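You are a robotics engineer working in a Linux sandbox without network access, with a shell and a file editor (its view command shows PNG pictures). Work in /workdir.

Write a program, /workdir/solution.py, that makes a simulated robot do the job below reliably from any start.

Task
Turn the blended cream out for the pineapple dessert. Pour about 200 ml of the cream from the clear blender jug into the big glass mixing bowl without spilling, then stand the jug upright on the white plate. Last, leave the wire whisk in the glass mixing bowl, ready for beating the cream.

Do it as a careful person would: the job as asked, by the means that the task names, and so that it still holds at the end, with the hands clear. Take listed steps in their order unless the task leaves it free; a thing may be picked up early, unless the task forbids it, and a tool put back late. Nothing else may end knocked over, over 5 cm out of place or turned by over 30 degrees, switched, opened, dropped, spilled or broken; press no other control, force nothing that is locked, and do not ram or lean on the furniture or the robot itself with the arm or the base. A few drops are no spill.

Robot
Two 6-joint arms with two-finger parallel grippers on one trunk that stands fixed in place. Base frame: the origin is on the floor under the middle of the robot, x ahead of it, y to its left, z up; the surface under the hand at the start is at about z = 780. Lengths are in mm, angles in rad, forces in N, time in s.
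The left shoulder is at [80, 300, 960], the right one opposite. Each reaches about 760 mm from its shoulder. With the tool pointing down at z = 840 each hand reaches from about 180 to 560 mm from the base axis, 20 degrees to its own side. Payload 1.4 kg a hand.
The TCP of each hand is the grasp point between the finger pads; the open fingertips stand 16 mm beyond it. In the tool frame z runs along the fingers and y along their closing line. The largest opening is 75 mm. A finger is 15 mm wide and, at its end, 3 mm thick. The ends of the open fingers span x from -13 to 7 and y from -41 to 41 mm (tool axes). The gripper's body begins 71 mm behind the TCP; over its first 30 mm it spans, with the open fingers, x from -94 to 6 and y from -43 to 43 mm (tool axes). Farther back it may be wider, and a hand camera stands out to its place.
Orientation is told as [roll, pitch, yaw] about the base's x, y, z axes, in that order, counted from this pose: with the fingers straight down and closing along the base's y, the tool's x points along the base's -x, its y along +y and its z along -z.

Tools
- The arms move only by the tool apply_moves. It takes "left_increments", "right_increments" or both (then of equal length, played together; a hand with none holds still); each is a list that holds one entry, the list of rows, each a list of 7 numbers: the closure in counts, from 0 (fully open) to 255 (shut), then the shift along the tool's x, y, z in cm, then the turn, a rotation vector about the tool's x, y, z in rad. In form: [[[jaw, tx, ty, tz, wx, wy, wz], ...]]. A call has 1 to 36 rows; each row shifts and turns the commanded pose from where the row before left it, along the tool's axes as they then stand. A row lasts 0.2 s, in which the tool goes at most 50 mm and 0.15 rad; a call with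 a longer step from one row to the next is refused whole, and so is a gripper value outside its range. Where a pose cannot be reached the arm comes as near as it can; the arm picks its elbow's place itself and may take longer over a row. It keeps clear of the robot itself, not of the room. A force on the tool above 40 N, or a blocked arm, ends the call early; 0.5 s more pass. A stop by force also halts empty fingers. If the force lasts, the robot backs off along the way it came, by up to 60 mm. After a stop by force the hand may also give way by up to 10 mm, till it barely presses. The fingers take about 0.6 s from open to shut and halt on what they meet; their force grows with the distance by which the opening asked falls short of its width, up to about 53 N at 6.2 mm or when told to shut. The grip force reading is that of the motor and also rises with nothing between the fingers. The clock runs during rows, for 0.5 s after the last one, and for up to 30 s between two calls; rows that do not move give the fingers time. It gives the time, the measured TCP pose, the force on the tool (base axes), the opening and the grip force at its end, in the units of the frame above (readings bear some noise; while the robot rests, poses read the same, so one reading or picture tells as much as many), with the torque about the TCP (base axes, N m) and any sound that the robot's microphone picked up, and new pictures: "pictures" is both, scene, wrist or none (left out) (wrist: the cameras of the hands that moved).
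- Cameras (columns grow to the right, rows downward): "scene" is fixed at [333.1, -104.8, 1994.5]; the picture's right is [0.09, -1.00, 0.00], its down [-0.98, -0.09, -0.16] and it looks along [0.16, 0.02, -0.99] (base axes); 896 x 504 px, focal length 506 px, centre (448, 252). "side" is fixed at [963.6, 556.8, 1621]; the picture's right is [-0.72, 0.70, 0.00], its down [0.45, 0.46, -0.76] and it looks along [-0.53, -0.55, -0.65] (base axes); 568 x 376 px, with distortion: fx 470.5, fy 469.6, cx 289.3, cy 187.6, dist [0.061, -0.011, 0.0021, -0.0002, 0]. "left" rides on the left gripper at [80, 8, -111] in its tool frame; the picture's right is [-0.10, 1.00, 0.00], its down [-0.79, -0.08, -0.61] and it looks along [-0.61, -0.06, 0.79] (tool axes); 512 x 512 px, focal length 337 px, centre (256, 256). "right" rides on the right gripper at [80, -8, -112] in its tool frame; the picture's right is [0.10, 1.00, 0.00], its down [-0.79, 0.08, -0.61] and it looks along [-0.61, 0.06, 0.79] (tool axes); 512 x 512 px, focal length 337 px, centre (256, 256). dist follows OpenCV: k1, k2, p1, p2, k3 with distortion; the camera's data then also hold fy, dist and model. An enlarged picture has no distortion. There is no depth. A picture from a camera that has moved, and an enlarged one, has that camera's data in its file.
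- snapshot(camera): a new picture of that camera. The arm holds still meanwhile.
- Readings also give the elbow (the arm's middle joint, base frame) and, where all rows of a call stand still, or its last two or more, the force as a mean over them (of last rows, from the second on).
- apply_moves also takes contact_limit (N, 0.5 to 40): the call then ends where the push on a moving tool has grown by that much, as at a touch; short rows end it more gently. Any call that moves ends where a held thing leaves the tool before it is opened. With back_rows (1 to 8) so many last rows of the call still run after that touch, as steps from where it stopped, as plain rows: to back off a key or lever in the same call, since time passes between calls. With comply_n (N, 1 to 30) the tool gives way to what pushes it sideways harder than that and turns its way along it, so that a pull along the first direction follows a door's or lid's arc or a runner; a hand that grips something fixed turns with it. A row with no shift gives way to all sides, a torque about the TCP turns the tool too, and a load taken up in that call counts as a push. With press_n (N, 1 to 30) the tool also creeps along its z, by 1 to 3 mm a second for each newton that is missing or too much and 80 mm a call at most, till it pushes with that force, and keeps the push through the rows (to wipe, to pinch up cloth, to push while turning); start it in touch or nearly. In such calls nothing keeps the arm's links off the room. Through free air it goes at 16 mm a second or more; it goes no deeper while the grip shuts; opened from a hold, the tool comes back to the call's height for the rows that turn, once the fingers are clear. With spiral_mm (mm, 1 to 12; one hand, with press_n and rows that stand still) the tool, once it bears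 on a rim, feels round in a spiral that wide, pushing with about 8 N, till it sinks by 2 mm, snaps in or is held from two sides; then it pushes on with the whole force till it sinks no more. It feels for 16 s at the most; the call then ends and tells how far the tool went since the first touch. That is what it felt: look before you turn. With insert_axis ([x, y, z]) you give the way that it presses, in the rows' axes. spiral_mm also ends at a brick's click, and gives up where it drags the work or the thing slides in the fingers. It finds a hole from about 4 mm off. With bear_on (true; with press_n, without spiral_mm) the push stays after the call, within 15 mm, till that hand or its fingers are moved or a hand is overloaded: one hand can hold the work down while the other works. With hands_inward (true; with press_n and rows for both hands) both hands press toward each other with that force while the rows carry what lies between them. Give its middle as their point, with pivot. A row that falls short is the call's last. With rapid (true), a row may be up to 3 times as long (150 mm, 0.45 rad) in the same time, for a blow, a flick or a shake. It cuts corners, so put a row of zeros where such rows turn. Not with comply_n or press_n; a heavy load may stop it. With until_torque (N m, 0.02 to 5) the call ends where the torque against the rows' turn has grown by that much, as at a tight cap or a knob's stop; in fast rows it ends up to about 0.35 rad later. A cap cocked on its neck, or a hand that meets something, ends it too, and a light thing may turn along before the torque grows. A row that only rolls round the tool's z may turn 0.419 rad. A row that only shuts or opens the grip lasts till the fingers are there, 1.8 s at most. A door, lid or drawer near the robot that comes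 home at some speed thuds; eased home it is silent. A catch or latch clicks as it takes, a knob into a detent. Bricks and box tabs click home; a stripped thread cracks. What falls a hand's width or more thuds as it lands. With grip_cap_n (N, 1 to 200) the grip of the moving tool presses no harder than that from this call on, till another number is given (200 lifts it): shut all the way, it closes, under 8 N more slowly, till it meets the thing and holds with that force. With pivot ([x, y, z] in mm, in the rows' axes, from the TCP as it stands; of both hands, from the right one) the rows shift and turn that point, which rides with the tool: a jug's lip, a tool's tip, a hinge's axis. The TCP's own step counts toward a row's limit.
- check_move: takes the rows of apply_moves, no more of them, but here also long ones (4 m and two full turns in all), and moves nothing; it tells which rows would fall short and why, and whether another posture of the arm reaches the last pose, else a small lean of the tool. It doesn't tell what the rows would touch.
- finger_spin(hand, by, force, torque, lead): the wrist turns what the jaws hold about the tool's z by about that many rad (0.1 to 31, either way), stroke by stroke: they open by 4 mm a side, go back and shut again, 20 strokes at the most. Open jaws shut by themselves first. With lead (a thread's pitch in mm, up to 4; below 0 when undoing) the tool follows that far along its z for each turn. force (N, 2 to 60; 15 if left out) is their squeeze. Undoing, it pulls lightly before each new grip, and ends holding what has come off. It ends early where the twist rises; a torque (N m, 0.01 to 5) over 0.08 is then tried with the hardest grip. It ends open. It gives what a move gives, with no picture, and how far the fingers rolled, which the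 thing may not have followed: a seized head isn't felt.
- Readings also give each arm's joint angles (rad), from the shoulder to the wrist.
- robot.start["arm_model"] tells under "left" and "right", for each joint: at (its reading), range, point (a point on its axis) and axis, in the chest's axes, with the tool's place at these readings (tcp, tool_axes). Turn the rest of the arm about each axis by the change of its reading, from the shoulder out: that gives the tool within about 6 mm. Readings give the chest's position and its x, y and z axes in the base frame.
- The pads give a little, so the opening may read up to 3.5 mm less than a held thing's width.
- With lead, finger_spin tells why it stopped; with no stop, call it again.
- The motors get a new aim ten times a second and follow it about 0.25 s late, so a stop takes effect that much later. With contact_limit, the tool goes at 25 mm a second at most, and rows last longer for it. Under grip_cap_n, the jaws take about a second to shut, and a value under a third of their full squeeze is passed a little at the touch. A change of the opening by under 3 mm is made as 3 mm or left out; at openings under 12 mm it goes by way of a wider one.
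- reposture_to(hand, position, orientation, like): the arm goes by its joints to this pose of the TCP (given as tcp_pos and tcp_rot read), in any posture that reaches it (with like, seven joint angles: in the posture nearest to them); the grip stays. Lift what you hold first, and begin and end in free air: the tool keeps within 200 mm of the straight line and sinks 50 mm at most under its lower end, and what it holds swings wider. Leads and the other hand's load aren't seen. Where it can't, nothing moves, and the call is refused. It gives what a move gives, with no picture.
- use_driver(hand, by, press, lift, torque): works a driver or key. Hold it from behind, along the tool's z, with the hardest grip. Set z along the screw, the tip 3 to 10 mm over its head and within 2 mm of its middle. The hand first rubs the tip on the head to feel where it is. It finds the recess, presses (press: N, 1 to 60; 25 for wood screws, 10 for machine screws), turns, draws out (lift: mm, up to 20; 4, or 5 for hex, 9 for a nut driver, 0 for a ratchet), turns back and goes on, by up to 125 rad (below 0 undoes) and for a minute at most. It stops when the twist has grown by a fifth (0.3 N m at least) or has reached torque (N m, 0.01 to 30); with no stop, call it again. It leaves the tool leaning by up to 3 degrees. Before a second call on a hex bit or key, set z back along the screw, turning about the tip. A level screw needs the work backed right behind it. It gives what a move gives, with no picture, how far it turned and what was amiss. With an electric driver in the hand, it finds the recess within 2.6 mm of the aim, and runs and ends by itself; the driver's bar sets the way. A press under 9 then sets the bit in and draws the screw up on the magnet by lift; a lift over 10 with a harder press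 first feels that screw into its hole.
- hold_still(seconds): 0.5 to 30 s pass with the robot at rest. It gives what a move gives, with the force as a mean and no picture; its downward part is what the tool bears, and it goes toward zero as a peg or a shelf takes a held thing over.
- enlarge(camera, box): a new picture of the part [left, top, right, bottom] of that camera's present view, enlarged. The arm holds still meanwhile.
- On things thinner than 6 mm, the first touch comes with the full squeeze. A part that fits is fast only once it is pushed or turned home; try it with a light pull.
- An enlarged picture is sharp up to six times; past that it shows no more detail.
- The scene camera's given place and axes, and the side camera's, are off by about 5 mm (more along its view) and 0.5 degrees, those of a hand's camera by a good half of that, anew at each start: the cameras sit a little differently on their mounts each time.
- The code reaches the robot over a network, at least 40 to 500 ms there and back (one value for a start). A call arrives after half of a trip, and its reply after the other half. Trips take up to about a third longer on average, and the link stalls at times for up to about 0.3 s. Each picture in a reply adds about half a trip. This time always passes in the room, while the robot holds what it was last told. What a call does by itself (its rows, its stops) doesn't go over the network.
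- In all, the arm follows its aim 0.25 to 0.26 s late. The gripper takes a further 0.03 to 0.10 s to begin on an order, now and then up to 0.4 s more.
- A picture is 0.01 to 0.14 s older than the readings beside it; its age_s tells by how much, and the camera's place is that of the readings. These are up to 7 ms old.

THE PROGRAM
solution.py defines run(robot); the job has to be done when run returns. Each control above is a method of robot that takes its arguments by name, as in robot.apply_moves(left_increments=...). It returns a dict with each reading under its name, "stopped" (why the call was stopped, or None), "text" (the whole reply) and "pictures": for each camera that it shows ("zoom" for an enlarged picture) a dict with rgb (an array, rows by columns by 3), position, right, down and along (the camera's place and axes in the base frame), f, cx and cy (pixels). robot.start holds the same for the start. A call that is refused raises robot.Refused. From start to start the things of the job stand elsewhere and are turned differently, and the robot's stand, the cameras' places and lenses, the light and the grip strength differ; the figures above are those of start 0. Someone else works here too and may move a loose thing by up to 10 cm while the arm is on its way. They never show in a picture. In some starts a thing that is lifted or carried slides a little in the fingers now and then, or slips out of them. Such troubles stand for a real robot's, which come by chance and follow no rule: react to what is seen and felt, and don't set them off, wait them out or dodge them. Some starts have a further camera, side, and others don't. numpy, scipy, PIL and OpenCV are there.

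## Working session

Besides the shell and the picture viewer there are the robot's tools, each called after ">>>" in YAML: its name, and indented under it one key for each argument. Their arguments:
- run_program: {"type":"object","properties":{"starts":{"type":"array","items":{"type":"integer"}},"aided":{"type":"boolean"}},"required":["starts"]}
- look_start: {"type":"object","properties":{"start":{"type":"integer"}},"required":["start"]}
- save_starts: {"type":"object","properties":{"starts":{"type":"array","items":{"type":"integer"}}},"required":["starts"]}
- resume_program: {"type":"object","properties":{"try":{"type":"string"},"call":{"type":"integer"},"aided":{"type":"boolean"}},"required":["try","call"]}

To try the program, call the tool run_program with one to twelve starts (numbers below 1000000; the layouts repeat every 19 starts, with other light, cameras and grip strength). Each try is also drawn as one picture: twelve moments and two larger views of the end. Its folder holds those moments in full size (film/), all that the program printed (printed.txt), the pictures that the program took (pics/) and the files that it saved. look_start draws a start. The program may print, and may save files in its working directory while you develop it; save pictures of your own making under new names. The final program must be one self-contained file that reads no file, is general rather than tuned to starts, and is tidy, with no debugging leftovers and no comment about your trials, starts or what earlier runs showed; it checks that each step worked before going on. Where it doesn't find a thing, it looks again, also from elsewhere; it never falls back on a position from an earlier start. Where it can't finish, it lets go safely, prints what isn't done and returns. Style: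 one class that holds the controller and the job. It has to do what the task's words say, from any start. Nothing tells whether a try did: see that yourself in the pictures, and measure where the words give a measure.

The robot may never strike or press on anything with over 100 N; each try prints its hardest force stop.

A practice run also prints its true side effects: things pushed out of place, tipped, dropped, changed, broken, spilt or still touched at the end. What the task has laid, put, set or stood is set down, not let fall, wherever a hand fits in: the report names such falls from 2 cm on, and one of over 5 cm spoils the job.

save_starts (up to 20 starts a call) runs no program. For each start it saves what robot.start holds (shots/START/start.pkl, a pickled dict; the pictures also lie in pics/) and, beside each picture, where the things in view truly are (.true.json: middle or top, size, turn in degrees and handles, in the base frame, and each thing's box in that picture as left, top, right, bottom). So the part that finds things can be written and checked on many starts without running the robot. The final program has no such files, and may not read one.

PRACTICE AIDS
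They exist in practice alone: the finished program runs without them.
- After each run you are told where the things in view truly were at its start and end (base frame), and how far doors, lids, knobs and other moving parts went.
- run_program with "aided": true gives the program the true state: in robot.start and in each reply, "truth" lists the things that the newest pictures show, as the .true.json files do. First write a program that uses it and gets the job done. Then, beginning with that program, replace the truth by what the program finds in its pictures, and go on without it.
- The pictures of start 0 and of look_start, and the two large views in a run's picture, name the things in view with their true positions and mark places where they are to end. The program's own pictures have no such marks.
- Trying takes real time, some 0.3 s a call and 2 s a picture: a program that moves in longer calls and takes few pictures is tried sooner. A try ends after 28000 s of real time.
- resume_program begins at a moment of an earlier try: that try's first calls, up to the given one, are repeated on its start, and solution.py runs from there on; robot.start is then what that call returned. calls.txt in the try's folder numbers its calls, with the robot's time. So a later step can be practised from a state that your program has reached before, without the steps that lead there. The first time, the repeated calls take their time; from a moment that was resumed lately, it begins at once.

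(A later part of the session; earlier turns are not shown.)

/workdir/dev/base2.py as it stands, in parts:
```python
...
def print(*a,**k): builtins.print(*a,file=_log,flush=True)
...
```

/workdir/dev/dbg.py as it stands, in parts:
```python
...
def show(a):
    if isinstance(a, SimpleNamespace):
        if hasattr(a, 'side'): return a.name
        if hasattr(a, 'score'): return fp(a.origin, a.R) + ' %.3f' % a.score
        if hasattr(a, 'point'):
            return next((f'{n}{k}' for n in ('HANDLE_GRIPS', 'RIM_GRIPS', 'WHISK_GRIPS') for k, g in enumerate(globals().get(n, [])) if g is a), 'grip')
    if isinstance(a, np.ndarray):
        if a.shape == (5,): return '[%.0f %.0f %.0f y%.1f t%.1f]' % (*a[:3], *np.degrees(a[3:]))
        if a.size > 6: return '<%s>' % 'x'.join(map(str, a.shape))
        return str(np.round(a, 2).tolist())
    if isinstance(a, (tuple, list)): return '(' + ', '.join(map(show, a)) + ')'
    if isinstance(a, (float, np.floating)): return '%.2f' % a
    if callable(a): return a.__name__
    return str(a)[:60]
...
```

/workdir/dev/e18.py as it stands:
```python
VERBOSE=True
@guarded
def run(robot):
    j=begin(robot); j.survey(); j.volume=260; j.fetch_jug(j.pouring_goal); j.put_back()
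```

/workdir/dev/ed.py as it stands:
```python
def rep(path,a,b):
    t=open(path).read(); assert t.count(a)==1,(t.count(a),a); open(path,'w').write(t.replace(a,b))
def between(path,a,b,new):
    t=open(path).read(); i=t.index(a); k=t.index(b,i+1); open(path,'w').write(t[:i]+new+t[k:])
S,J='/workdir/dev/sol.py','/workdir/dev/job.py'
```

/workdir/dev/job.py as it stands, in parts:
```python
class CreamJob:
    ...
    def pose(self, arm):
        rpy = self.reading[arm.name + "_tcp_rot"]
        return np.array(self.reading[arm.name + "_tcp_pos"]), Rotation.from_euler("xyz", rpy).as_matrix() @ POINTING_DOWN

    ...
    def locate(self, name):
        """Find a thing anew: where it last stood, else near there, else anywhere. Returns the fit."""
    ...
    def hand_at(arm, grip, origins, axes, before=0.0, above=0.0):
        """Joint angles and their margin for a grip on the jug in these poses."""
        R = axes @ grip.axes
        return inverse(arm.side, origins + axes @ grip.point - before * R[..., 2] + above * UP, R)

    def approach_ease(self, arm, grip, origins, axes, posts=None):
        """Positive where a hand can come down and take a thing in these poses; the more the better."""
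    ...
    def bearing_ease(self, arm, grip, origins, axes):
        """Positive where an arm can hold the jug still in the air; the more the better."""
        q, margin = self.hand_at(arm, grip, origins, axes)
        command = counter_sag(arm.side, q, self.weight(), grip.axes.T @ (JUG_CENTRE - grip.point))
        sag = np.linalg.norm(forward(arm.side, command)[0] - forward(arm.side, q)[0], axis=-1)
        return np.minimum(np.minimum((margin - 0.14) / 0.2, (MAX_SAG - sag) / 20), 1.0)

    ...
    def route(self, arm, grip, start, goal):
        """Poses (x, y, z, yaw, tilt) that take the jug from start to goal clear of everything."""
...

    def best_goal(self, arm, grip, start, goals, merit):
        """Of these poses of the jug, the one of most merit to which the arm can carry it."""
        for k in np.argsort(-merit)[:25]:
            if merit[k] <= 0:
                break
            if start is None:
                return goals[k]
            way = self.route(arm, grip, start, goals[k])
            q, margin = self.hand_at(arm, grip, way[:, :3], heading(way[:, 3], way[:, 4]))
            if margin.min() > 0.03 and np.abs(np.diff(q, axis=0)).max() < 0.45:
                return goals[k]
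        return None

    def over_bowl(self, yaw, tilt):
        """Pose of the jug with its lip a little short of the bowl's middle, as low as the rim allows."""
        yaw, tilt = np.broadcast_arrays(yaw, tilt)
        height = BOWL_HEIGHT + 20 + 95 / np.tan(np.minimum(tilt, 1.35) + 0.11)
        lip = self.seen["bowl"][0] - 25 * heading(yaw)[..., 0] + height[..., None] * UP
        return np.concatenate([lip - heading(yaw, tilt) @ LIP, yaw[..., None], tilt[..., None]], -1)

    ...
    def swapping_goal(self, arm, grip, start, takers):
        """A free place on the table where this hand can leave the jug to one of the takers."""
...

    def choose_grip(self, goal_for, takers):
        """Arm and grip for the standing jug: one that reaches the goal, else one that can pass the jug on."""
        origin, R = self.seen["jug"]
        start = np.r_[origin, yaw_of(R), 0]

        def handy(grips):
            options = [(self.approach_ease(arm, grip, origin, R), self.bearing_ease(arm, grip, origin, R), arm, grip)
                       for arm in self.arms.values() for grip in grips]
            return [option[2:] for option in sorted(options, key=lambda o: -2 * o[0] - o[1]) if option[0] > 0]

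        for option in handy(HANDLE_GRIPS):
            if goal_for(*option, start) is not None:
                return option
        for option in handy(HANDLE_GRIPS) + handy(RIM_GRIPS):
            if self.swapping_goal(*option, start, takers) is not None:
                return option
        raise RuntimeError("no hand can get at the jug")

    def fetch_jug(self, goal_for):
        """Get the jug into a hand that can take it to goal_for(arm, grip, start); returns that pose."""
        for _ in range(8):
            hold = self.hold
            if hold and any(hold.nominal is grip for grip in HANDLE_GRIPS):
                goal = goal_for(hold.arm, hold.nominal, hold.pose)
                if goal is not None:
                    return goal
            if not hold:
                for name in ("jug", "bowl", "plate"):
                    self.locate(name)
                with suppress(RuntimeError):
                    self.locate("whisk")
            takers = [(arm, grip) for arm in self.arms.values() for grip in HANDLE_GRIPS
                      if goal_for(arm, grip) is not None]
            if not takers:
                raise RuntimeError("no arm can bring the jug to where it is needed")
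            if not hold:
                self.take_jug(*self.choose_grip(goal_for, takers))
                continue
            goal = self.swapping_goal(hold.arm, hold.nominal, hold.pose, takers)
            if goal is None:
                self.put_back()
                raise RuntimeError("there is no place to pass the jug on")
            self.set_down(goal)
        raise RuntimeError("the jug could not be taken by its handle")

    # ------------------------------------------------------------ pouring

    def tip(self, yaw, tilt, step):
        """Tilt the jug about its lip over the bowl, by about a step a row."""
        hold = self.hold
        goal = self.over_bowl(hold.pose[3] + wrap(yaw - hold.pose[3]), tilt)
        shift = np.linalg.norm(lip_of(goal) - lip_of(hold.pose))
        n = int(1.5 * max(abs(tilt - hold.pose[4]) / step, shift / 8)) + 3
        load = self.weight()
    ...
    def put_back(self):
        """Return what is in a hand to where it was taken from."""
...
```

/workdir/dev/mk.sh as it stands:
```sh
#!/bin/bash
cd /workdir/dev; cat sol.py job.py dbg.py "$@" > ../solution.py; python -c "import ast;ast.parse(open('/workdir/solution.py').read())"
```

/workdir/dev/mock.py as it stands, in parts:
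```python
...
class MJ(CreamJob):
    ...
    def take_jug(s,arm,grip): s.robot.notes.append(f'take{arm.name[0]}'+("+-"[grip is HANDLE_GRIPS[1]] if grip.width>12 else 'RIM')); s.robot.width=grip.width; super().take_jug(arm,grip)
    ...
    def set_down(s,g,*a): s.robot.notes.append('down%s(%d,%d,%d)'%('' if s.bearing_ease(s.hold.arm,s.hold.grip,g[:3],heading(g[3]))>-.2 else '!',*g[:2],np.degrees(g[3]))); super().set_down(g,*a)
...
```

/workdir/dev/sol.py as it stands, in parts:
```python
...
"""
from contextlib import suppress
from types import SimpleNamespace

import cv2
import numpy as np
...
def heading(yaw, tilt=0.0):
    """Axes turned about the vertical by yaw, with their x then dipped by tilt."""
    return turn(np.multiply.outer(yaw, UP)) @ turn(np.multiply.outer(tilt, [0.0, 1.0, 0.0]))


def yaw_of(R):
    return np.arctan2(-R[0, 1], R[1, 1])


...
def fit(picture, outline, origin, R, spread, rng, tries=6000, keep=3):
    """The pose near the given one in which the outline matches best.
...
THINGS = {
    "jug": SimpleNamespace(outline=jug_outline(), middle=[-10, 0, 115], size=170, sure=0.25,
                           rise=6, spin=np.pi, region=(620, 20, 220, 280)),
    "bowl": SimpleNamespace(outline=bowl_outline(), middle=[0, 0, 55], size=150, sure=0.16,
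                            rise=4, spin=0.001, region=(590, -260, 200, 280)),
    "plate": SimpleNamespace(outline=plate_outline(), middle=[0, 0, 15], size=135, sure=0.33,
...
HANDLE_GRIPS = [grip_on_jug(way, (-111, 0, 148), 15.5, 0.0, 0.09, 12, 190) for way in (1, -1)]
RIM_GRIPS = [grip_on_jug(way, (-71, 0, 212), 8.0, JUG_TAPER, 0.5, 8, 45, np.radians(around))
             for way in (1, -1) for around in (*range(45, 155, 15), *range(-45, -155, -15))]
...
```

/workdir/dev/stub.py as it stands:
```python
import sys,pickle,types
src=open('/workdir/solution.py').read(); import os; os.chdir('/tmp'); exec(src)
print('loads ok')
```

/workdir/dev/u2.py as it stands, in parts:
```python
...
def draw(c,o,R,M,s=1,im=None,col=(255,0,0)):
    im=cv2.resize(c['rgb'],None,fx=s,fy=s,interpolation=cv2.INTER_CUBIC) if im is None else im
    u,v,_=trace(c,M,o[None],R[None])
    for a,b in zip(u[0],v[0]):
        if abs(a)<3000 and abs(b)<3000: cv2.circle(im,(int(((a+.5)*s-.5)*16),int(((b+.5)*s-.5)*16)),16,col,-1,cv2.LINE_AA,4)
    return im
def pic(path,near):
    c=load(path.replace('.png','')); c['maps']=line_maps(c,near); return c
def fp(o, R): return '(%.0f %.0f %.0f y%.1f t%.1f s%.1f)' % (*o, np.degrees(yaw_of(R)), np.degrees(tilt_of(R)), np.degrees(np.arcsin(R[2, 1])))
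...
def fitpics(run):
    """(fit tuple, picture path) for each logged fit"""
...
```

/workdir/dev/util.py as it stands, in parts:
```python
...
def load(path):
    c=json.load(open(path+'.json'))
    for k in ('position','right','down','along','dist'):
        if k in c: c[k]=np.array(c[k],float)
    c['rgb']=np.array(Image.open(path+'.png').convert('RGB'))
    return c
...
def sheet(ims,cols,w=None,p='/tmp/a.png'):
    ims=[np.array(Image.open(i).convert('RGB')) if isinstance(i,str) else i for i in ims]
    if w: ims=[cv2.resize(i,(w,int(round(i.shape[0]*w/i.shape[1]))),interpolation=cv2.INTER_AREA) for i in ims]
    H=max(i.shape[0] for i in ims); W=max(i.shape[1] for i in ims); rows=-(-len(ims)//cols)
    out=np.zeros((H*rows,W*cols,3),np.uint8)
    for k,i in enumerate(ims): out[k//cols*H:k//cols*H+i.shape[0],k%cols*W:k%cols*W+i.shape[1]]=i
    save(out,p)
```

```bash
cd /workdir/dev; python - <<'EOF'
from ed import *
between(J,'    def best_goal(','    def over_bowl(','''    def best_goal(self, arm, grip, start, goals, merit):
        """Of these poses of the jug, the one of most merit to which the arm can carry it from start, if any."""
        for k in np.argsort(-merit)[:min(25, np.sum(merit > 0))]:
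            if start is not None:
                way = self.route(arm, grip, start, goals[k])
                q, margin = self.hand_at(arm, grip, way[:, :3], heading(way[:, 3], way[:, 4]))
                if margin.min() < 0.03 or np.abs(np.diff(q, axis=0)).max() > 0.45:
                    continue
            return SimpleNamespace(pose=goals[k], merit=merit[k])
        return None

''')
between(J,'    def choose_grip(','    # ------------------------------------------------------------ pouring','''    def choose_grip(self, goal_for, takers):
        """Arm and grip for the standing jug: one that reaches the goal, else one that can pass the jug on."""
        origin, R = self.seen["jug"]
        start = np.r_[origin, yaw_of(R), 0]
        passing = partial(self.swapping_goal, takers=takers)
        for grips, aim in ((HANDLE_GRIPS, goal_for), (HANDLE_GRIPS, passing), (RIM_GRIPS, passing)):
            options = []
            for arm, grip in product(self.arms.values(), grips):
                handy = self.approach_ease(arm, grip, origin, R)
                goal = handy > 0 and aim(arm, grip, start)
                if goal:
                    strain = max(-self.bearing_ease(arm, grip, origin, R), 0)
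                    options.append((min(handy, goal.merit) / (1 + strain), arm, grip))
            if options:
                return max(options, key=lambda option: option[0])[1:]
        raise RuntimeError("no hand can get at the jug")

    def fetch_jug(self, goal_for):
        """Get the jug into a hand that can take it to goal_for(arm, grip, start); returns that pose."""
        for _ in range(8):
            hold = self.hold
            if not hold:
                for name in ("jug", "bowl", "plate"):
                    self.locate(name)
                with suppress(RuntimeError):
                    self.locate("whisk")
            elif any(hold.nominal is grip for grip in HANDLE_GRIPS):
                goal = goal_for(hold.arm, hold.nominal, hold.pose)
                if goal:
                    return goal.pose
            takers = [taker for taker in product(self.arms.values(), HANDLE_GRIPS) if goal_for(*taker)]
            if not takers:
                raise RuntimeError("no arm can bring the jug to where it is needed")
            if not hold:
                self.take_jug(*self.choose_grip(goal_for, takers))
                continue
            goal = self.swapping_goal(hold.arm, hold.nominal, hold.pose, takers)
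            if not goal:
                self.put_back()
                raise RuntimeError("there is no place to pass the jug on")
            self.set_down(goal.pose)
        raise RuntimeError("the jug could not be taken by its handle")

''')
rep(S,'from contextlib import suppress\n','from contextlib import suppress\nfrom functools import partial\nfrom itertools import product\n')
rep('dbg.py',"        if hasattr(a, 'score')","        if hasattr(a, 'merit'): return show(a.pose) + ' m%.2f' % a.merit\n        if hasattr(a, 'score')")
rep('dbg.py',"if callable(a): return a.__name__","if callable(a): return getattr(a, '__name__', 'fn')")
EOF
python mock.py | cut -c1-150;./mk.sh e18.py; python stub.py
```

```text
0  taker+ down(500,-100,-100) takel+ down(468,302,-119) whiskr5y108 V72 t267 n80 m0.09 sag41 c(73, 'park') cpu1 
1  taker+ down(494,236,20) whiskr2y82 V72 t216 n64 m0.09 sag68 c(65, 'carry_whisk') cpu0 
2  takel- down!(650,25,80) taker- down(650,0,59) takel- down(570,210,100) whiskr7y-124 V72 t311 n95 m0.04 sag66 c(48, 'park') cpu2 
3  takel- down(575,50,90) taker- down(575,25,70) takel- down(533,309,105) whiskr5y102 V72 t318 n95 m0.09 sag67 c(73, 'park') cpu2 
4  taker- down(482,248,80) whiskr5y114 V72 t217 n65 m0.02 sag65 c(57, 'carry_whisk') cpu0 
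5  taker+ down(550,-25,-90) takel+ down(457,320,-105) whiskr5y118 V72 t267 n80 m0.09 sag48 c(81, 'park') cpu1 
6  taker+ down(481,249,25) whiskr5y130 V72 t215 n64 m0.09 sag65 c(46, 'carry_whisk') cpu0 
7  takelRIM down(575,25,110) taker- down(575,0,70) takel- down(629,239,119) whiskr2y87 V72 t311 n94 m0.09 sag67 c(46, 'carry_whisk') cpu7 
8  taker+ down(575,100,-80) takel+ down(502,357,-105) whiskr2y97 V72 t266 n79 m0.09 sag61 c(30, 'carry_whisk') cpu1 
9  taker- down(575,-100,59) takel- down(518,316,105) whiskl9y-120 whiskr15y122 V72 t323 n101 m0.09 sag60 c(31, 'carry_whisk') cpu2 
10  takel+ down(459,363,-105) whiskr5y128 V72 t216 n65 m0.09 sag56 c(68, 'carry_whisk') cpu0 
11  takelRIM down(600,175,110) taker- down(600,125,70) takel- down(494,347,105) whiskr7y-108 V72 t310 n95 m0.09 sag68 c(44, 'park') cpu4 
12  taker+ down(600,-100,-100) takel+ down(588,282,-119) whiskr7y108 V72 t267 n80 m0.09 sag49 c(41, 'park') cpu1 
13  taker- down(442,204,170) whiskr5y118 V72 t218 n65 m0.09 sag59 c(70, 'carry_whisk') cpu0 
14  taker- down(600,0,70) takel- down(556,293,110) whiskr18y-90 V72 t268 n80 m0.06 sag69 c(19, 'carry_whisk') cpu1 
15  taker- down(525,150,80) takel- down(461,344,105) whiskr5y124 V72 t266 n80 m0.06 sag67 c(89, 'park') cpu1 
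16  takel+ down!(575,25,-70) taker+ down(575,25,-70) takel+ down(571,275,-119) whiskr7y-108 V72 t308 n93 m0.09 sag66 c(44, 'park') cpu2 
17  takel+ down!(600,-100,-110) taker+ down(600,-100,-110) takel+ down(482,307,-119) whiskr2y-102 V72 t312 n94 m0.09 sag44 c(62, 'carry_whisk') cpu2 
18  taker+ down(550,0,-70) takel+ down(485,338,-105) whiskr5y118 V72 t267 n80 m0.09 sag62 c(81, 'park') cpu1 
loads ok
```

>>> run_program:
  starts: [30,7]
  aided: true

```text
start 30: the program ran to its end; ended at 230 s after 92 calls; force stops 0; side effects: none; picture: runs/032_start30/film.png
truly, at the start (base frame, mm): blender jug middle [680.0, 70.0, 891.0], turned 175.0 degrees; glass mixing bowl middle [620.0, -170.0, 830.0], turned -90.0 degrees; side plate middle [494.0, 347.0, 790.0], turned -74.0 degrees; whisk middle [460.0, 20.0, 807.0], turned -90.0 degrees; teaspoon middle [792.0, 274.0, 834.0], turned -75.0 degrees; small black cup middle [798.0, 245.0, 808.0], turned -90.0 degrees; drinking glass middle [808.0, -140.0, 826.0], turned -90.0 degrees; filler cap middle [765.0, 550.0, 801.0], turned -70.0 degrees
truly, at the end (base frame, mm): blender jug middle [607.0, 162.0, 891.0], turned 123.0 degrees; glass mixing bowl middle [620.0, -170.0, 830.0], turned -90.0 degrees; side plate middle [494.0, 347.0, 790.0], turned -74.0 degrees; whisk middle [460.0, 20.0, 807.0], turned -90.0 degrees
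truly, parts that move: blender speed dial turns from 0 (shut) to 135 (open) degrees: 0 at the start, 0 to 0 on the way, 0 at the end; pulse button slides from 0 (shut) to 3 (open) mm: -0 at the start, -0 to -0 on the way, -0 at the end; jug safety pin slides from 0 (shut) to 5 (open) mm: -0 at the start, -0 to -0 on the way, -0 at the end

start 7: the program ran to its end; ended at 166 s after 65 calls; force stops 0; side effects: none; picture: runs/032_start7/film.png
truly, at the start (base frame, mm): blender jug middle [649.0, 1.0, 891.0], turned -175.0 degrees; glass mixing bowl middle [629.0, -253.0, 830.0], turned 1.0 degrees; side plate middle [629.0, 239.0, 790.0], turned -169.0 degrees; whisk middle [445.0, -45.0, 807.0], turned 83.0 degrees; teaspoon middle [792.0, 224.0, 834.0], turned -75.0 degrees; small black cup middle [798.0, 195.0, 808.0], turned -90.0 degrees; filler cap middle [765.0, 500.0, 801.0], turned -70.0 degrees; blender lid middle [765.0, 500.0, 792.0], turned -70.0 degrees; drinking glass middle [808.0, -190.0, 826.0], turned -90.0 degrees
truly, at the end (base frame, mm): blender jug middle [605.0, 53.0, 891.0], turned 120.0 degrees; glass mixing bowl middle [629.0, -253.0, 830.0], turned 1.0 degrees; side plate middle [629.0, 239.0, 790.0], turned -169.0 degrees; whisk middle [445.0, -45.0, 807.0], turned 83.0 degrees
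truly, parts that move: blender speed dial turns from 0 (shut) to 135 (open) degrees: 0 at the start, 0 to 0 on the way, 0 at the end; pulse button slides from 0 (shut) to 3 (open) mm: -0 at the start, -0 to -0 on the way, -0 at the end; jug safety pin slides from 0 (shut) to 5 (open) mm: -0 at the start, -0 to -0 on the way, -0 at the end
```

```bash
cd /workdir/runs; for s in 30 7; do echo == $s; sed -n '/take_jug/,$p' 032_start$s/log.txt | grep -v "fit bowl\|fit plate\|fit whisk" | grep -v "lag [0-9] gap 40\|gap 39.. F" | cut -c1-170 | head -75; done
```

```text
== 30
  [17|43s] take_jug left RIM_GRIPS5
    [17|43s] reach_for left RIM_GRIPS5
      [19] fit jug f1336 (670 67 777 y174.1 t0.1 s0.3) 0.518 d [-0.  0. -3.] [ 0.3  0.1 -0. ]
      [21] fit jug f337 (688 53 795 y173.1 t1.1 s3.5) 0.250 d [-19.  13.   5.] [ 3.5  1.1 -0.9]
      [23] fit jug f337 (696 60 796 y173.0 t0.5 s3.0) 0.248 d [-7. -8.  1.] [-0.6 -0.6 -0.1]
      reach_for -> True
    [26] left at [ 677.  133. 1004.] err [ 3. -6.  4.] [-1.2 -0.8 -0.6] lag 10 gap 8.1 F [-2.7, 0.5, 0.1]
    [27] fit jug f1336 (693 57 784 y173.1 t-0.6 s-0.6) 0.153 d [-24.   8.   4.] [-0.6 -0.6 -1. ]
  [27|67s] set_down [600 175 810 y110.0 t0.0]
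    [27|67s] carry [600 175 810 y110.0 t0.0]
      [28] left at [ 654.  230. 1047.] err [-1. -2. 13.] [-0.5 -0.9  0.6] lag 45 gap 7.4 F [3.2, 0.1, -6.5]
    [29] fit jug f1233 (613 187 818 y110.6 t-2.6 s0.2) 0.241 d [  7. -16.   8.] [ 0.2 -2.6  0.6]
    [30] left at [ 641.  228. 1021.] err [ 2. -1. -4.] [-0.2  0.5  0.6] lag 62 gap 7.4 F [10.8, 1.1, -5.1]
    [31] fit jug f1233 (600 180 794 y109.8 t-0.6 s0.9) 0.228 d [  4.  -2. -16.] [ 0.9 -0.6 -0.9]
    [32] left at [ 638.  226. 1034.] err [ 3.  1. -9.] [-0.1  0.7  0.5] lag 68 gap 7.4 F [12.2, 1.0, -6.2]
    [33] fit jug f1233 (600 178 805 y114.5 t-0.3 s0.4) 0.233 d [ 3. -1. -5.] [ 0.4 -0.3  4.7]
    [34] left at [ 636.  226. 1004.] err [  2.   3. -11.] [0.5 0.6 0.3] lag 12 gap 7.4 F [5.7, 0.9, -0.6]
    [34|91s] let_go left RIM_GRIPS5
      [35] left at [ 636.  228. 1002.] err [ 0.  1. -1.] [ 0.1 -0.   0.2] lag 2 gap 7.4 F [2.6, 1.4, 1.2]
  [42] fit jug f1249 (598 177 777 y115.5 t0.2 s0.0) 0.410 d [ 3.  1. -3.] [0.  0.2 1. ]
  [42|105s] scan jug scene [600.0, 175.0, 780.0] 120 120
    [43] fit jug f1004 (599 178 777 y140.1 t0.4 s0.2) 0.458 d [-1.  3. -3.] [ -0.4   0.4 140.1]
    scan -> (599 178 777 y140.1 t0.4 s0.2) 0.458
  [44] fit jug f1243 (599 176 777 y140.1 t0.5 s0.1) 0.472 d [-1.  1. -3.] [ 0.1  0.5 -0. ]
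  [47|105s] scan whisk scene [470.44, 17.12, 799.7] 120 120
    scan -> (465 1 793 y-89.8 t-3.9 s0.1) 0.329
  [49|105s] take_jug left RIM_GRIPS4
    [49|105s] reach_for left RIM_GRIPS4
      [51] fit jug f1238 (598 177 777 y139.7 t0.2 s0.1) 0.465 d [ 1. -0. -3.] [ 0.1  0.2 -0.4]
      [53] fit jug f337 (605 181 794 y139.7 t2.8 s-1.9) 0.267 d [-2. -7.  4.] [-1.9  2.8 -0.4]
      [55] fit jug f337 (601 179 795 y140.1 t3.2 s-2.2) 0.259 d [2. 4. 1.] [-0.3  0.4  0.4]
      reach_for -> True
    [58] left at [ 619.  242. 1002.] err [-4.  0. -2.] [ 0.1  0.5 -0. ] lag 6 gap 7.4 F [-4.5, 0.6, 0.2]
    [59] fit jug f1238 (598 176 777 y140.0 t0.6 s0.4) 0.335 d [ 0.  0. -3.] [ 0.4  0.6 -0.1]
  [59|148s] set_down [600 175 810 y120.0 t0.0]
    [59|148s] carry [600 175 810 y120.0 t0.0]
      [60] left at [ 637.  224. 1042.] err [-2. -1. 11.] [-0.5 -0.3  0.3] lag 50 gap 7.1 F [5.2, -0.2, -3.0]
    [61] fit jug f1227 (627 180 810 y120.1 t2.7 s-7.4) 0.269 d [ -9. -26.  -0.] [-7.4  2.6 -0.1]
    [62] left at [ 641.  224. 1034.] err [-1. -0.  8.] [-0.4 -0.5  0.1] lag 47 gap 7.1 F [-1.1, -0.6, -7.7]
    [63] fit jug f1227 (602 178 808 y119.9 t0.0 s-0.4) 0.278 d [ 2. -3. -2.] [-0.4  0.  -0.2]
    [64] left at [643. 224. 999.] err [3. 2. 5.] [ 0.  -1.1  0.1] lag 6 gap 6.8 F [8.1, 0.5, 3.1]
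    [64|165s] let_go left RIM_GRIPS4
      [65] left at [ 643.  225. 1000.] err [0. 1. 0.] [ 0.1 -0.1  0.2] lag 1 gap 6.8 F [5.1, 0.7, 3.2]
      [67] left at [ 623.  254. 1021.] err [ 3.  1. -9.] [0.2 0.8 0.5] lag 10 gap 40.0 F [9.7, 1.7, 1.3]
      [68] left at [ 610.  267. 1043.] err [  2.   1. -10.] [0.2 1.1 0.5] lag 11 gap 40.0 F [0.2, 0.1, -2.2]
  [72] fit jug f1249 (604 175 777 y120.4 t0.4 s-0.0) 0.442 d [-2. -3. -3.] [-0.   0.4  0.4]
  [75|180s] take_jug right HANDLE_GRIPS1
    [75|180s] reach_for right HANDLE_GRIPS1
      [77] fit jug f1243 (603 175 777 y120.6 t0.4 s0.0) 0.443 d [ 0.  0. -3.] [0.  0.4 0.3]
      [79] fit jug f337 (596 185 787 y120.1 t0.1 s-1.5) 0.232 d [12.  2. -3.] [-1.5  0.1 -0.2]
      [81] fit jug f337 (594 187 787 y120.3 t-0.6 s-1.7) 0.212 d [ 3.  1. -0.] [-0.2 -0.7  0.1]
      reach_for -> True
    [84] right at [659.  96. 941.] err [2. 2. 8.] [ 2.6 -0.4 -0.2] lag 11 gap 15.8 F [-4.9, -3.3, 1.9]
    [85] fit jug f1243 (606 176 778 y124.3 t1.1 s0.3) 0.419 d [-0. -2. -2.] [0.3 1.1 4. ]
  fetch_jug -> [489 -367 899 y55.0 t57.3]
[85|211s] put_back
  [85|211s] let_go right HANDLE_GRIPS1
    [86] right at [659.  95. 940.] err [-0. -1. -1.] [ 0.5  0.4 -0.2] lag 1 gap 15.8 F [-2.6, -2.1, -0.3]
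    [88] right at [623.  74. 942.] err [  1.  -1. -11.] [-0.3  1.2  0.1] lag 11 gap 40.0 F [6.5, 4.0, -1.0]
    [89] right at [607.  64. 957.] err [  2.  -0. -10.] [-0.3  1.1  0.2] lag 10 gap 40.0 F [5.1, 2.8, -1.3]
    [91] right at [ 587.   54. 1120.] err [  2.   1. -13.] [-0.3  1.1  0.2] lag 14 gap 40.0 F [-1.1, -0.9, -3.8]
== 7
  [17|42s] take_jug left RIM_GRIPS4
    [17|42s] reach_for left RIM_GRIPS4
      [19] fit jug f1983 (636 7 779 y-175.2 t0.0 s0.2) 0.509 d [-0.  0. -1.] [ 0.2  0.  -0.2]
      [21] fit jug f337 (650 -19 798 y-174.4 t2.9 s3.0) 0.272 d [-11.  27.   8.] [3.  2.9 0.7]
      [23] fit jug f337 (647 -15 798 y-173.5 t3.0 s2.8) 0.310 d [ 2. -4.  1.] [-0.3  0.2  0.9]
      reach_for -> True
    [26] left at [ 614.   59. 1000.] err [-2. -3. -2.] [-0.3  0.3 -0.4] lag 8 gap 8.1 F [-4.4, 2.4, 0.4]
    [27] fit jug f1983 (645 4 780 y-168.7 t0.3 s0.4) 0.368 d [-9.  3. -0.] [0.4 0.3 6.3]
  [27|70s] set_down [600 75 810 y120.0 t0.0]
    [27|70s] carry [600 75 810 y120.0 t0.0]
      [28] left at [ 648.  107. 1038.] err [-0. -1.  8.] [-0.4 -0.3  0.4] lag 57 gap 7.3 F [14.1, -2.5, -1.8]
    [29] fit jug f1876 (615 77 809 y119.9 t2.4 s-3.6) 0.353 d [ -5. -14.  -1.] [-3.6  2.4 -0.2]
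    [30] left at [ 647.  105. 1048.] err [ 0. -0. 21.] [-0.8 -2.5  0.2] lag 41 gap 7.3 F [-9.4, 1.2, -9.1]
    [31] fit jug f1876 (591 78 801 y119.5 t-0.3 s0.3) 0.373 d [ 7.  6. -9.] [ 0.3 -0.3 -0.4]
    [32] left at [ 647.  104. 1036.] err [ 0. -0.  4.] [-0.5  0.   0.1] lag 57 gap 7.3 F [-3.3, 1.5, -9.1]
    [33] fit jug f1876 (595 78 809 y119.8 t0.6 s-0.7) 0.367 d [ 5.  3. -1.] [-0.7  0.6  0.3]
    [34] left at [ 646.  104. 1023.] err [ 1.  2. -4.] [-0.5  0.9  0.4] lag 65 gap 7.3 F [13.8, -3.3, -4.7]
    [35] fit jug f1876 (589 76 799 y119.9 t-0.5 s0.8) 0.361 d [  7.   9. -11.] [ 0.8 -0.5  0.2]
    [36] left at [ 646.  102. 1028.] err [ 1. -0. -7.] [-0.3  1.4  0.3] lag 69 gap 7.3 F [12.4, -1.9, -5.3]
    [37] left at [ 653.  104. 1000.] err [ 1.  3. -6.] [0.6 0.5 0.1] lag 7 gap 7.3 F [8.4, -0.2, 2.3]
    [37|100s] let_go left RIM_GRIPS4
      [38] left at [ 654.  104. 1000.] err [ 1.  1. -0.] [ 0.3 -0.  -0.1] lag 1 gap 7.3 F [-12.7, 1.3, -5.0]
  [45] fit jug f1886 (602 77 779 y119.9 t0.4 s0.2) 0.491 d [ 1. -3. -1.] [ 0.2  0.4 -0. ]
  [48|115s] take_jug right HANDLE_GRIPS1
    [48|115s] reach_for right HANDLE_GRIPS1
      [50] fit jug f1896 (603 77 779 y119.6 t0.4 s-0.0) 0.493 d [-1. -1. -1.] [-0.   0.4 -0.3]
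      [51] right at [ 593.  -56. 1004.] err [-2. -1.  9.] [ 0.2 -0.4 -0.2] lag 10 gap 40.0 F [0.0, -1.2, 2.8]
      [52] fit jug f337 (594 77 778 y119.0 t-2.2 s0.8) 0.232 d [  3.   7. -12.] [ 0.8 -2.2 -1. ]
      [54] fit jug f337 (595 77 778 y119.4 t-2.5 s0.5) 0.214 d [-0. -1.  1.] [-0.2 -0.3  0.4]
      reach_for -> True
    [57] right at [665. -14. 929.] err [1. 4. 9.] [ 2.5 -0.6  0.4] lag 9 gap 15.1 F [-4.1, -2.6, 0.8]
    [58] fit jug f1896 (604 77 780 y119.9 t1.5 s-0.2) 0.467 d [-1. -1. -0.] [-0.2  1.5 -0. ]
  fetch_jug -> [454 -419 899 y45.0 t57.3]
[58|146s] put_back
  [58|146s] let_go right HANDLE_GRIPS1
    [59] right at [665. -15. 928.] err [-0. -0. -0.] [ 0.3  0.3 -0.2] lag 0 gap 15.1 F [2.2, -0.6, 0.3]
    [61] right at [628. -34. 932.] err [ -1.   1. -10.] [-0.2  1.4  0.2] lag 10 gap 40.0 F [7.8, 4.6, -3.0]
    [64] right at [ 593.  -55. 1113.] err [  2.   2. -11.] [-0.1  1.3  0.2] lag 12 gap 40.0 F [-0.9, -0.3, -3.3]
```

```bash
cd /workdir/dev; cat util.py | head -60; cat > t9.py <<'EOF'
exec(open('u2.py').read())
run=sys.argv[1]; calls=list(map(int,sys.argv[2:])); ims=[]
for f,p in fitpics(run):
    if f[0] in calls:
        c=load(p[:-4]); im=draw(c,f[5],f[6],THINGS[f[1]].outline,640/c['rgb'].shape[1]); ims.append(im[:640]); print(f[0],p,fp(f[5],f[6]),f[7])
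W=np.zeros((640*((len(ims)+2)//3),640*min(3,len(ims)),3),np.uint8)
for k,im in enumerate(ims): W[k//3*640:k//3*640+im.shape[0],k%3*640:k%3*640+640]=im
cv2.imwrite('/tmp/a.png',W[...,::-1])
EOF
python t9.py 032_start30 21 23 27 53 55 59
```

```text
import json, pickle, numpy as np, cv2
from PIL import Image
def load(path):
    c=json.load(open(path+'.json'))
    for k in ('position','right','down','along','dist'):
        if k in c: c[k]=np.array(c[k],float)
    c['rgb']=np.array(Image.open(path+'.png').convert('RGB'))
    return c
def proj(c,P):
    d=np.asarray(P,float)-c['position']
    z=d@c['along']; x=d@c['right']/z; y=d@c['down']/z
    if 'dist' in c and c['dist'] is not None:
        k1,k2,p1,p2,k3=c['dist']; r2=x*x+y*y; g=1+k1*r2+k2*r2*r2+k3*r2**3
        x,y=x*g+2*p1*x*y+p2*(r2+2*x*x), y*g+p1*(r2+2*y*y)+2*p2*x*y
    return np.stack([c['cx']+c['f']*x-.5,c['cy']+c.get('fy',c['f'])*y-.5],-1)
def rectify(c,o,ex,ey,xr,yr,s=4,grid=10):
    xs=np.arange(xr[0],xr[1],1/s); ys=np.arange(yr[1],yr[0],-1/s)
    P=np.asarray(o)+xs[None,:,None]*np.asarray(ex)+ys[:,None,None]*np.asarray(ey)
    uv=proj(c,P).astype(np.float32)
    im=cv2.remap(c['rgb'],uv[...,0],uv[...,1],cv2.INTER_CUBIC)
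    if grid:
        ov=im.copy()
        for x in range(int(np.ceil(xr[0]/grid))*grid,xr[1],grid):
            u=int((x-xr[0])*s); cv2.line(ov,(u,0),(u,im.shape[0]),(255,0,0) if x%50==0 else (0,255,255),1)
        for y in range(int(np.ceil(yr[0]/grid))*grid,yr[1],grid):
            v=int((yr[1]-y)*s); cv2.line(ov,(0,v),(im.shape[1],v),(255,0,0) if y%50==0 else (0,255,255),1)
        im=cv2.addWeighted(im,.75,ov,.25,0)
        for x in range(int(np.ceil(xr[0]/50))*50,xr[1],50): cv2.putText(im,str(x),(int((x-xr[0])*s),12),0,.45,(255,0,0),1)
        for y in range(int(np.ceil(yr[0]/50))*50,yr[1],50): cv2.putText(im,str(y),(0,int((yr[1]-y)*s)),0,.45,(255,0,0),1)
    return im
def save(im,p='/tmp/a.png'): Image.fromarray(np.ascontiguousarray(im)).save(p)
def truth(i):
    out={}
    for cam in ('side','scene'):
        try: out.update({t['name']:t for t in json.load(open(f'/workdir/shots/{i%19}/pics/000_{cam}.true.json'))['things']})
        except FileNotFoundError: pass
    return out
def sheet(ims,cols,w=None,p='/tmp/a.png'):
    ims=[np.array(Image.open(i).convert('RGB')) if isinstance(i,str) else i for i in ims]
    if w: ims=[cv2.resize(i,(w,int(round(i.shape[0]*w/i.shape[1]))),interpolation=cv2.INTER_AREA) for i in ims]
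    H=max(i.shape[0] for i in ims); W=max(i.shape[1] for i in ims); rows=-(-len(ims)//cols)
    out=np.zeros((H*rows,W*cols,3),np.uint8)
    for k,i in enumerate(ims): out[k//cols*H:k//cols*H+i.shape[0],k%cols*W:k%cols*W+i.shape[1]]=i
    save(out,p)
21 /workdir/runs/032_start30/pics/028_left.png (688 53 795 y173.1 t1.1 s3.5) 0.24954993778404017
23 /workdir/runs/032_start30/pics/031_left.png (696 60 796 y173.0 t0.5 s3.0) 0.24757371546870272
27 /workdir/runs/032_start30/pics/036_zoom.png (693 57 784 y173.1 t-0.6 s-0.6) 0.1530371291492154
53 /workdir/runs/032_start30/pics/070_left.png (605 181 794 y139.7 t2.8 s-1.9) 0.2672388389982863
55 /workdir/runs/032_start30/pics/072_left.png (601 179 795 y140.1 t3.2 s-2.2) 0.2589134899390891
59 /workdir/runs/032_start30/pics/078_zoom.png (598 176 777 y140.0 t0.6 s0.4) 0.3352438563686856
```

View /tmp/a.png

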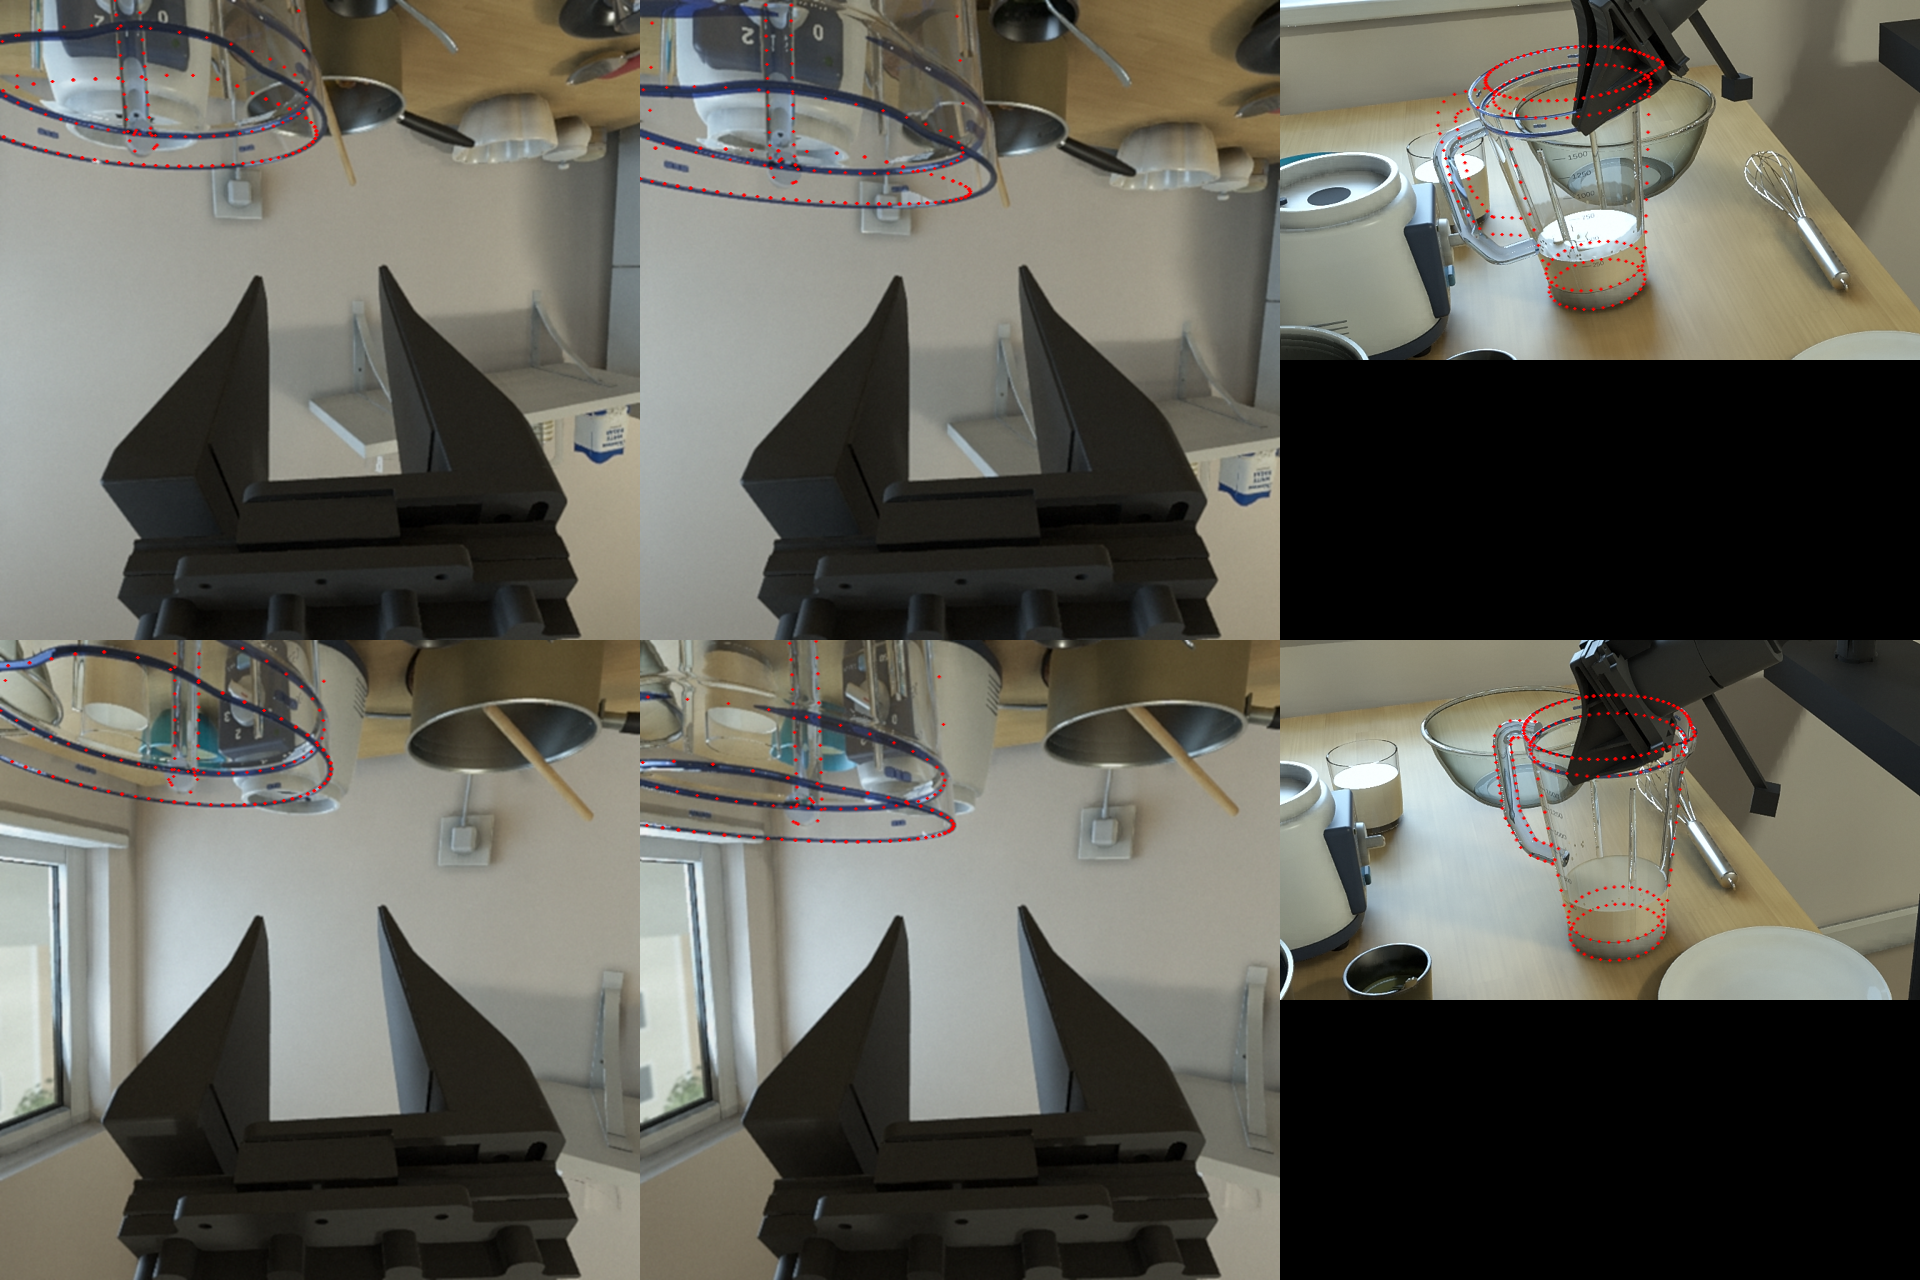

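```bash
cd /workdir/dev; cat > t10.py <<'EOF'
exec(open('u2.py').read())
L=[]
for run,calls in (('032_start30',(21,23,53,55)),('032_start7',(21,23)),('030_start30',(32,34,55,57)),('029_start7',(34,36,55,57,76,78))):
    for f,p in fitpics(run):
        if f[0] in calls: L.append((run,f,p))
ims=[]
for run,f,p in L:
    c=pic(p,f[2]+f[3]@THINGS['jug'].middle); out=[]
    for seed in range(5):
        r=fit(c,THINGS['jug'].outline,f[2],f[3],[18,18,12,.07,.07,.07],np.random.default_rng(seed),40000,10); out.append(r)
    b=max(out,key=lambda r:r.score)
    print(run,f[0],'was',fp(f[5],f[6]),'%.3f'%f[7],'best',fp(b.origin,b.R),' '.join('%.3f'%r.score for r in out))
    ims.append(draw(c,b.origin,b.R,THINGS['jug'].outline,1)[:230])
sheet(ims,4)
EOF
python t10.py
```

```text
032_start30 21 was (688 53 795 y173.1 t1.1 s3.5) 0.250 best (676 53 797 y174.8 t3.8 s2.3) 0.256 0.257 0.252 0.257 0.258
032_start30 23 was (696 60 796 y173.0 t0.5 s3.0) 0.248 best (701 62 795 y171.4 t1.0 s3.0) 0.256 0.255 0.256 0.256 0.257
032_start30 53 was (605 181 794 y139.7 t2.8 s-1.9) 0.267 best (603 183 795 y139.7 t2.7 s-2.0) 0.268 0.266 0.266 0.269 0.269
032_start30 55 was (601 179 795 y140.1 t3.2 s-2.2) 0.259 best (601 179 795 y140.2 t3.2 s-2.1) 0.261 0.261 0.262 0.261 0.261
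032_start7 21 was (650 -19 798 y-174.4 t2.9 s3.0) 0.272 best (650 -19 798 y-174.4 t2.8 s3.1) 0.275 0.275 0.275 0.276 0.273
032_start7 23 was (647 -15 798 y-173.5 t3.0 s2.8) 0.310 best (648 -15 798 y-173.5 t3.0 s2.8) 0.312 0.312 0.311 0.312 0.313
030_start30 32 was (689 51 794 y171.5 t1.8 s4.7) 0.248 best (680 52 795 y173.8 t4.2 s2.4) 0.253 0.252 0.252 0.254 0.252
030_start30 34 was (698 60 796 y171.1 t0.6 s3.8) 0.212 best (678 59 797 y174.9 t4.4 s1.6) 0.272 0.233 0.230 0.233 0.266
030_start30 55 was (704 89 795 y158.5 t2.5 s3.1) 0.236 best (704 88 795 y158.6 t2.5 s3.3) 0.240 0.240 0.239 0.239 0.240
030_start30 57 was (710 96 796 y156.6 t1.5 s3.1) 0.232 best (720 98 795 y155.1 t2.4 s3.0) 0.249 0.247 0.248 0.249 0.251
029_start7 34 was (648 -19 797 y-174.5 t2.8 s2.9) 0.272 best (648 -19 797 y-174.5 t2.8 s2.9) 0.272 0.274 0.275 0.273 0.275
029_start7 36 was (646 -15 798 y-173.3 t2.8 s2.8) 0.313 best (646 -15 798 y-173.3 t2.9 s2.8) 0.320 0.320 0.320 0.320 0.321
029_start7 55 was (681 -10 798 y140.1 t3.4 s-0.4) 0.333 best (681 -10 797 y140.1 t3.4 s-0.4) 0.316 0.315 0.330 0.328 0.316
029_start7 57 was (680 -11 796 y141.1 t3.5 s0.1) 0.294 best (683 -14 796 y141.7 t3.7 s0.3) 0.296 0.296 0.297 0.297 0.298
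029_start7 76 was (678 -3 798 y107.6 t2.6 s-2.0) 0.329 best (677 -3 798 y107.7 t2.6 s-2.1) 0.327 0.325 0.327 0.326 0.327
029_start7 78 was (677 -5 797 y106.8 t2.8 s-2.0) 0.278 best (679 -6 796 y113.8 t3.0 s-1.7) 0.297 0.297 0.297 0.296 0.294
```

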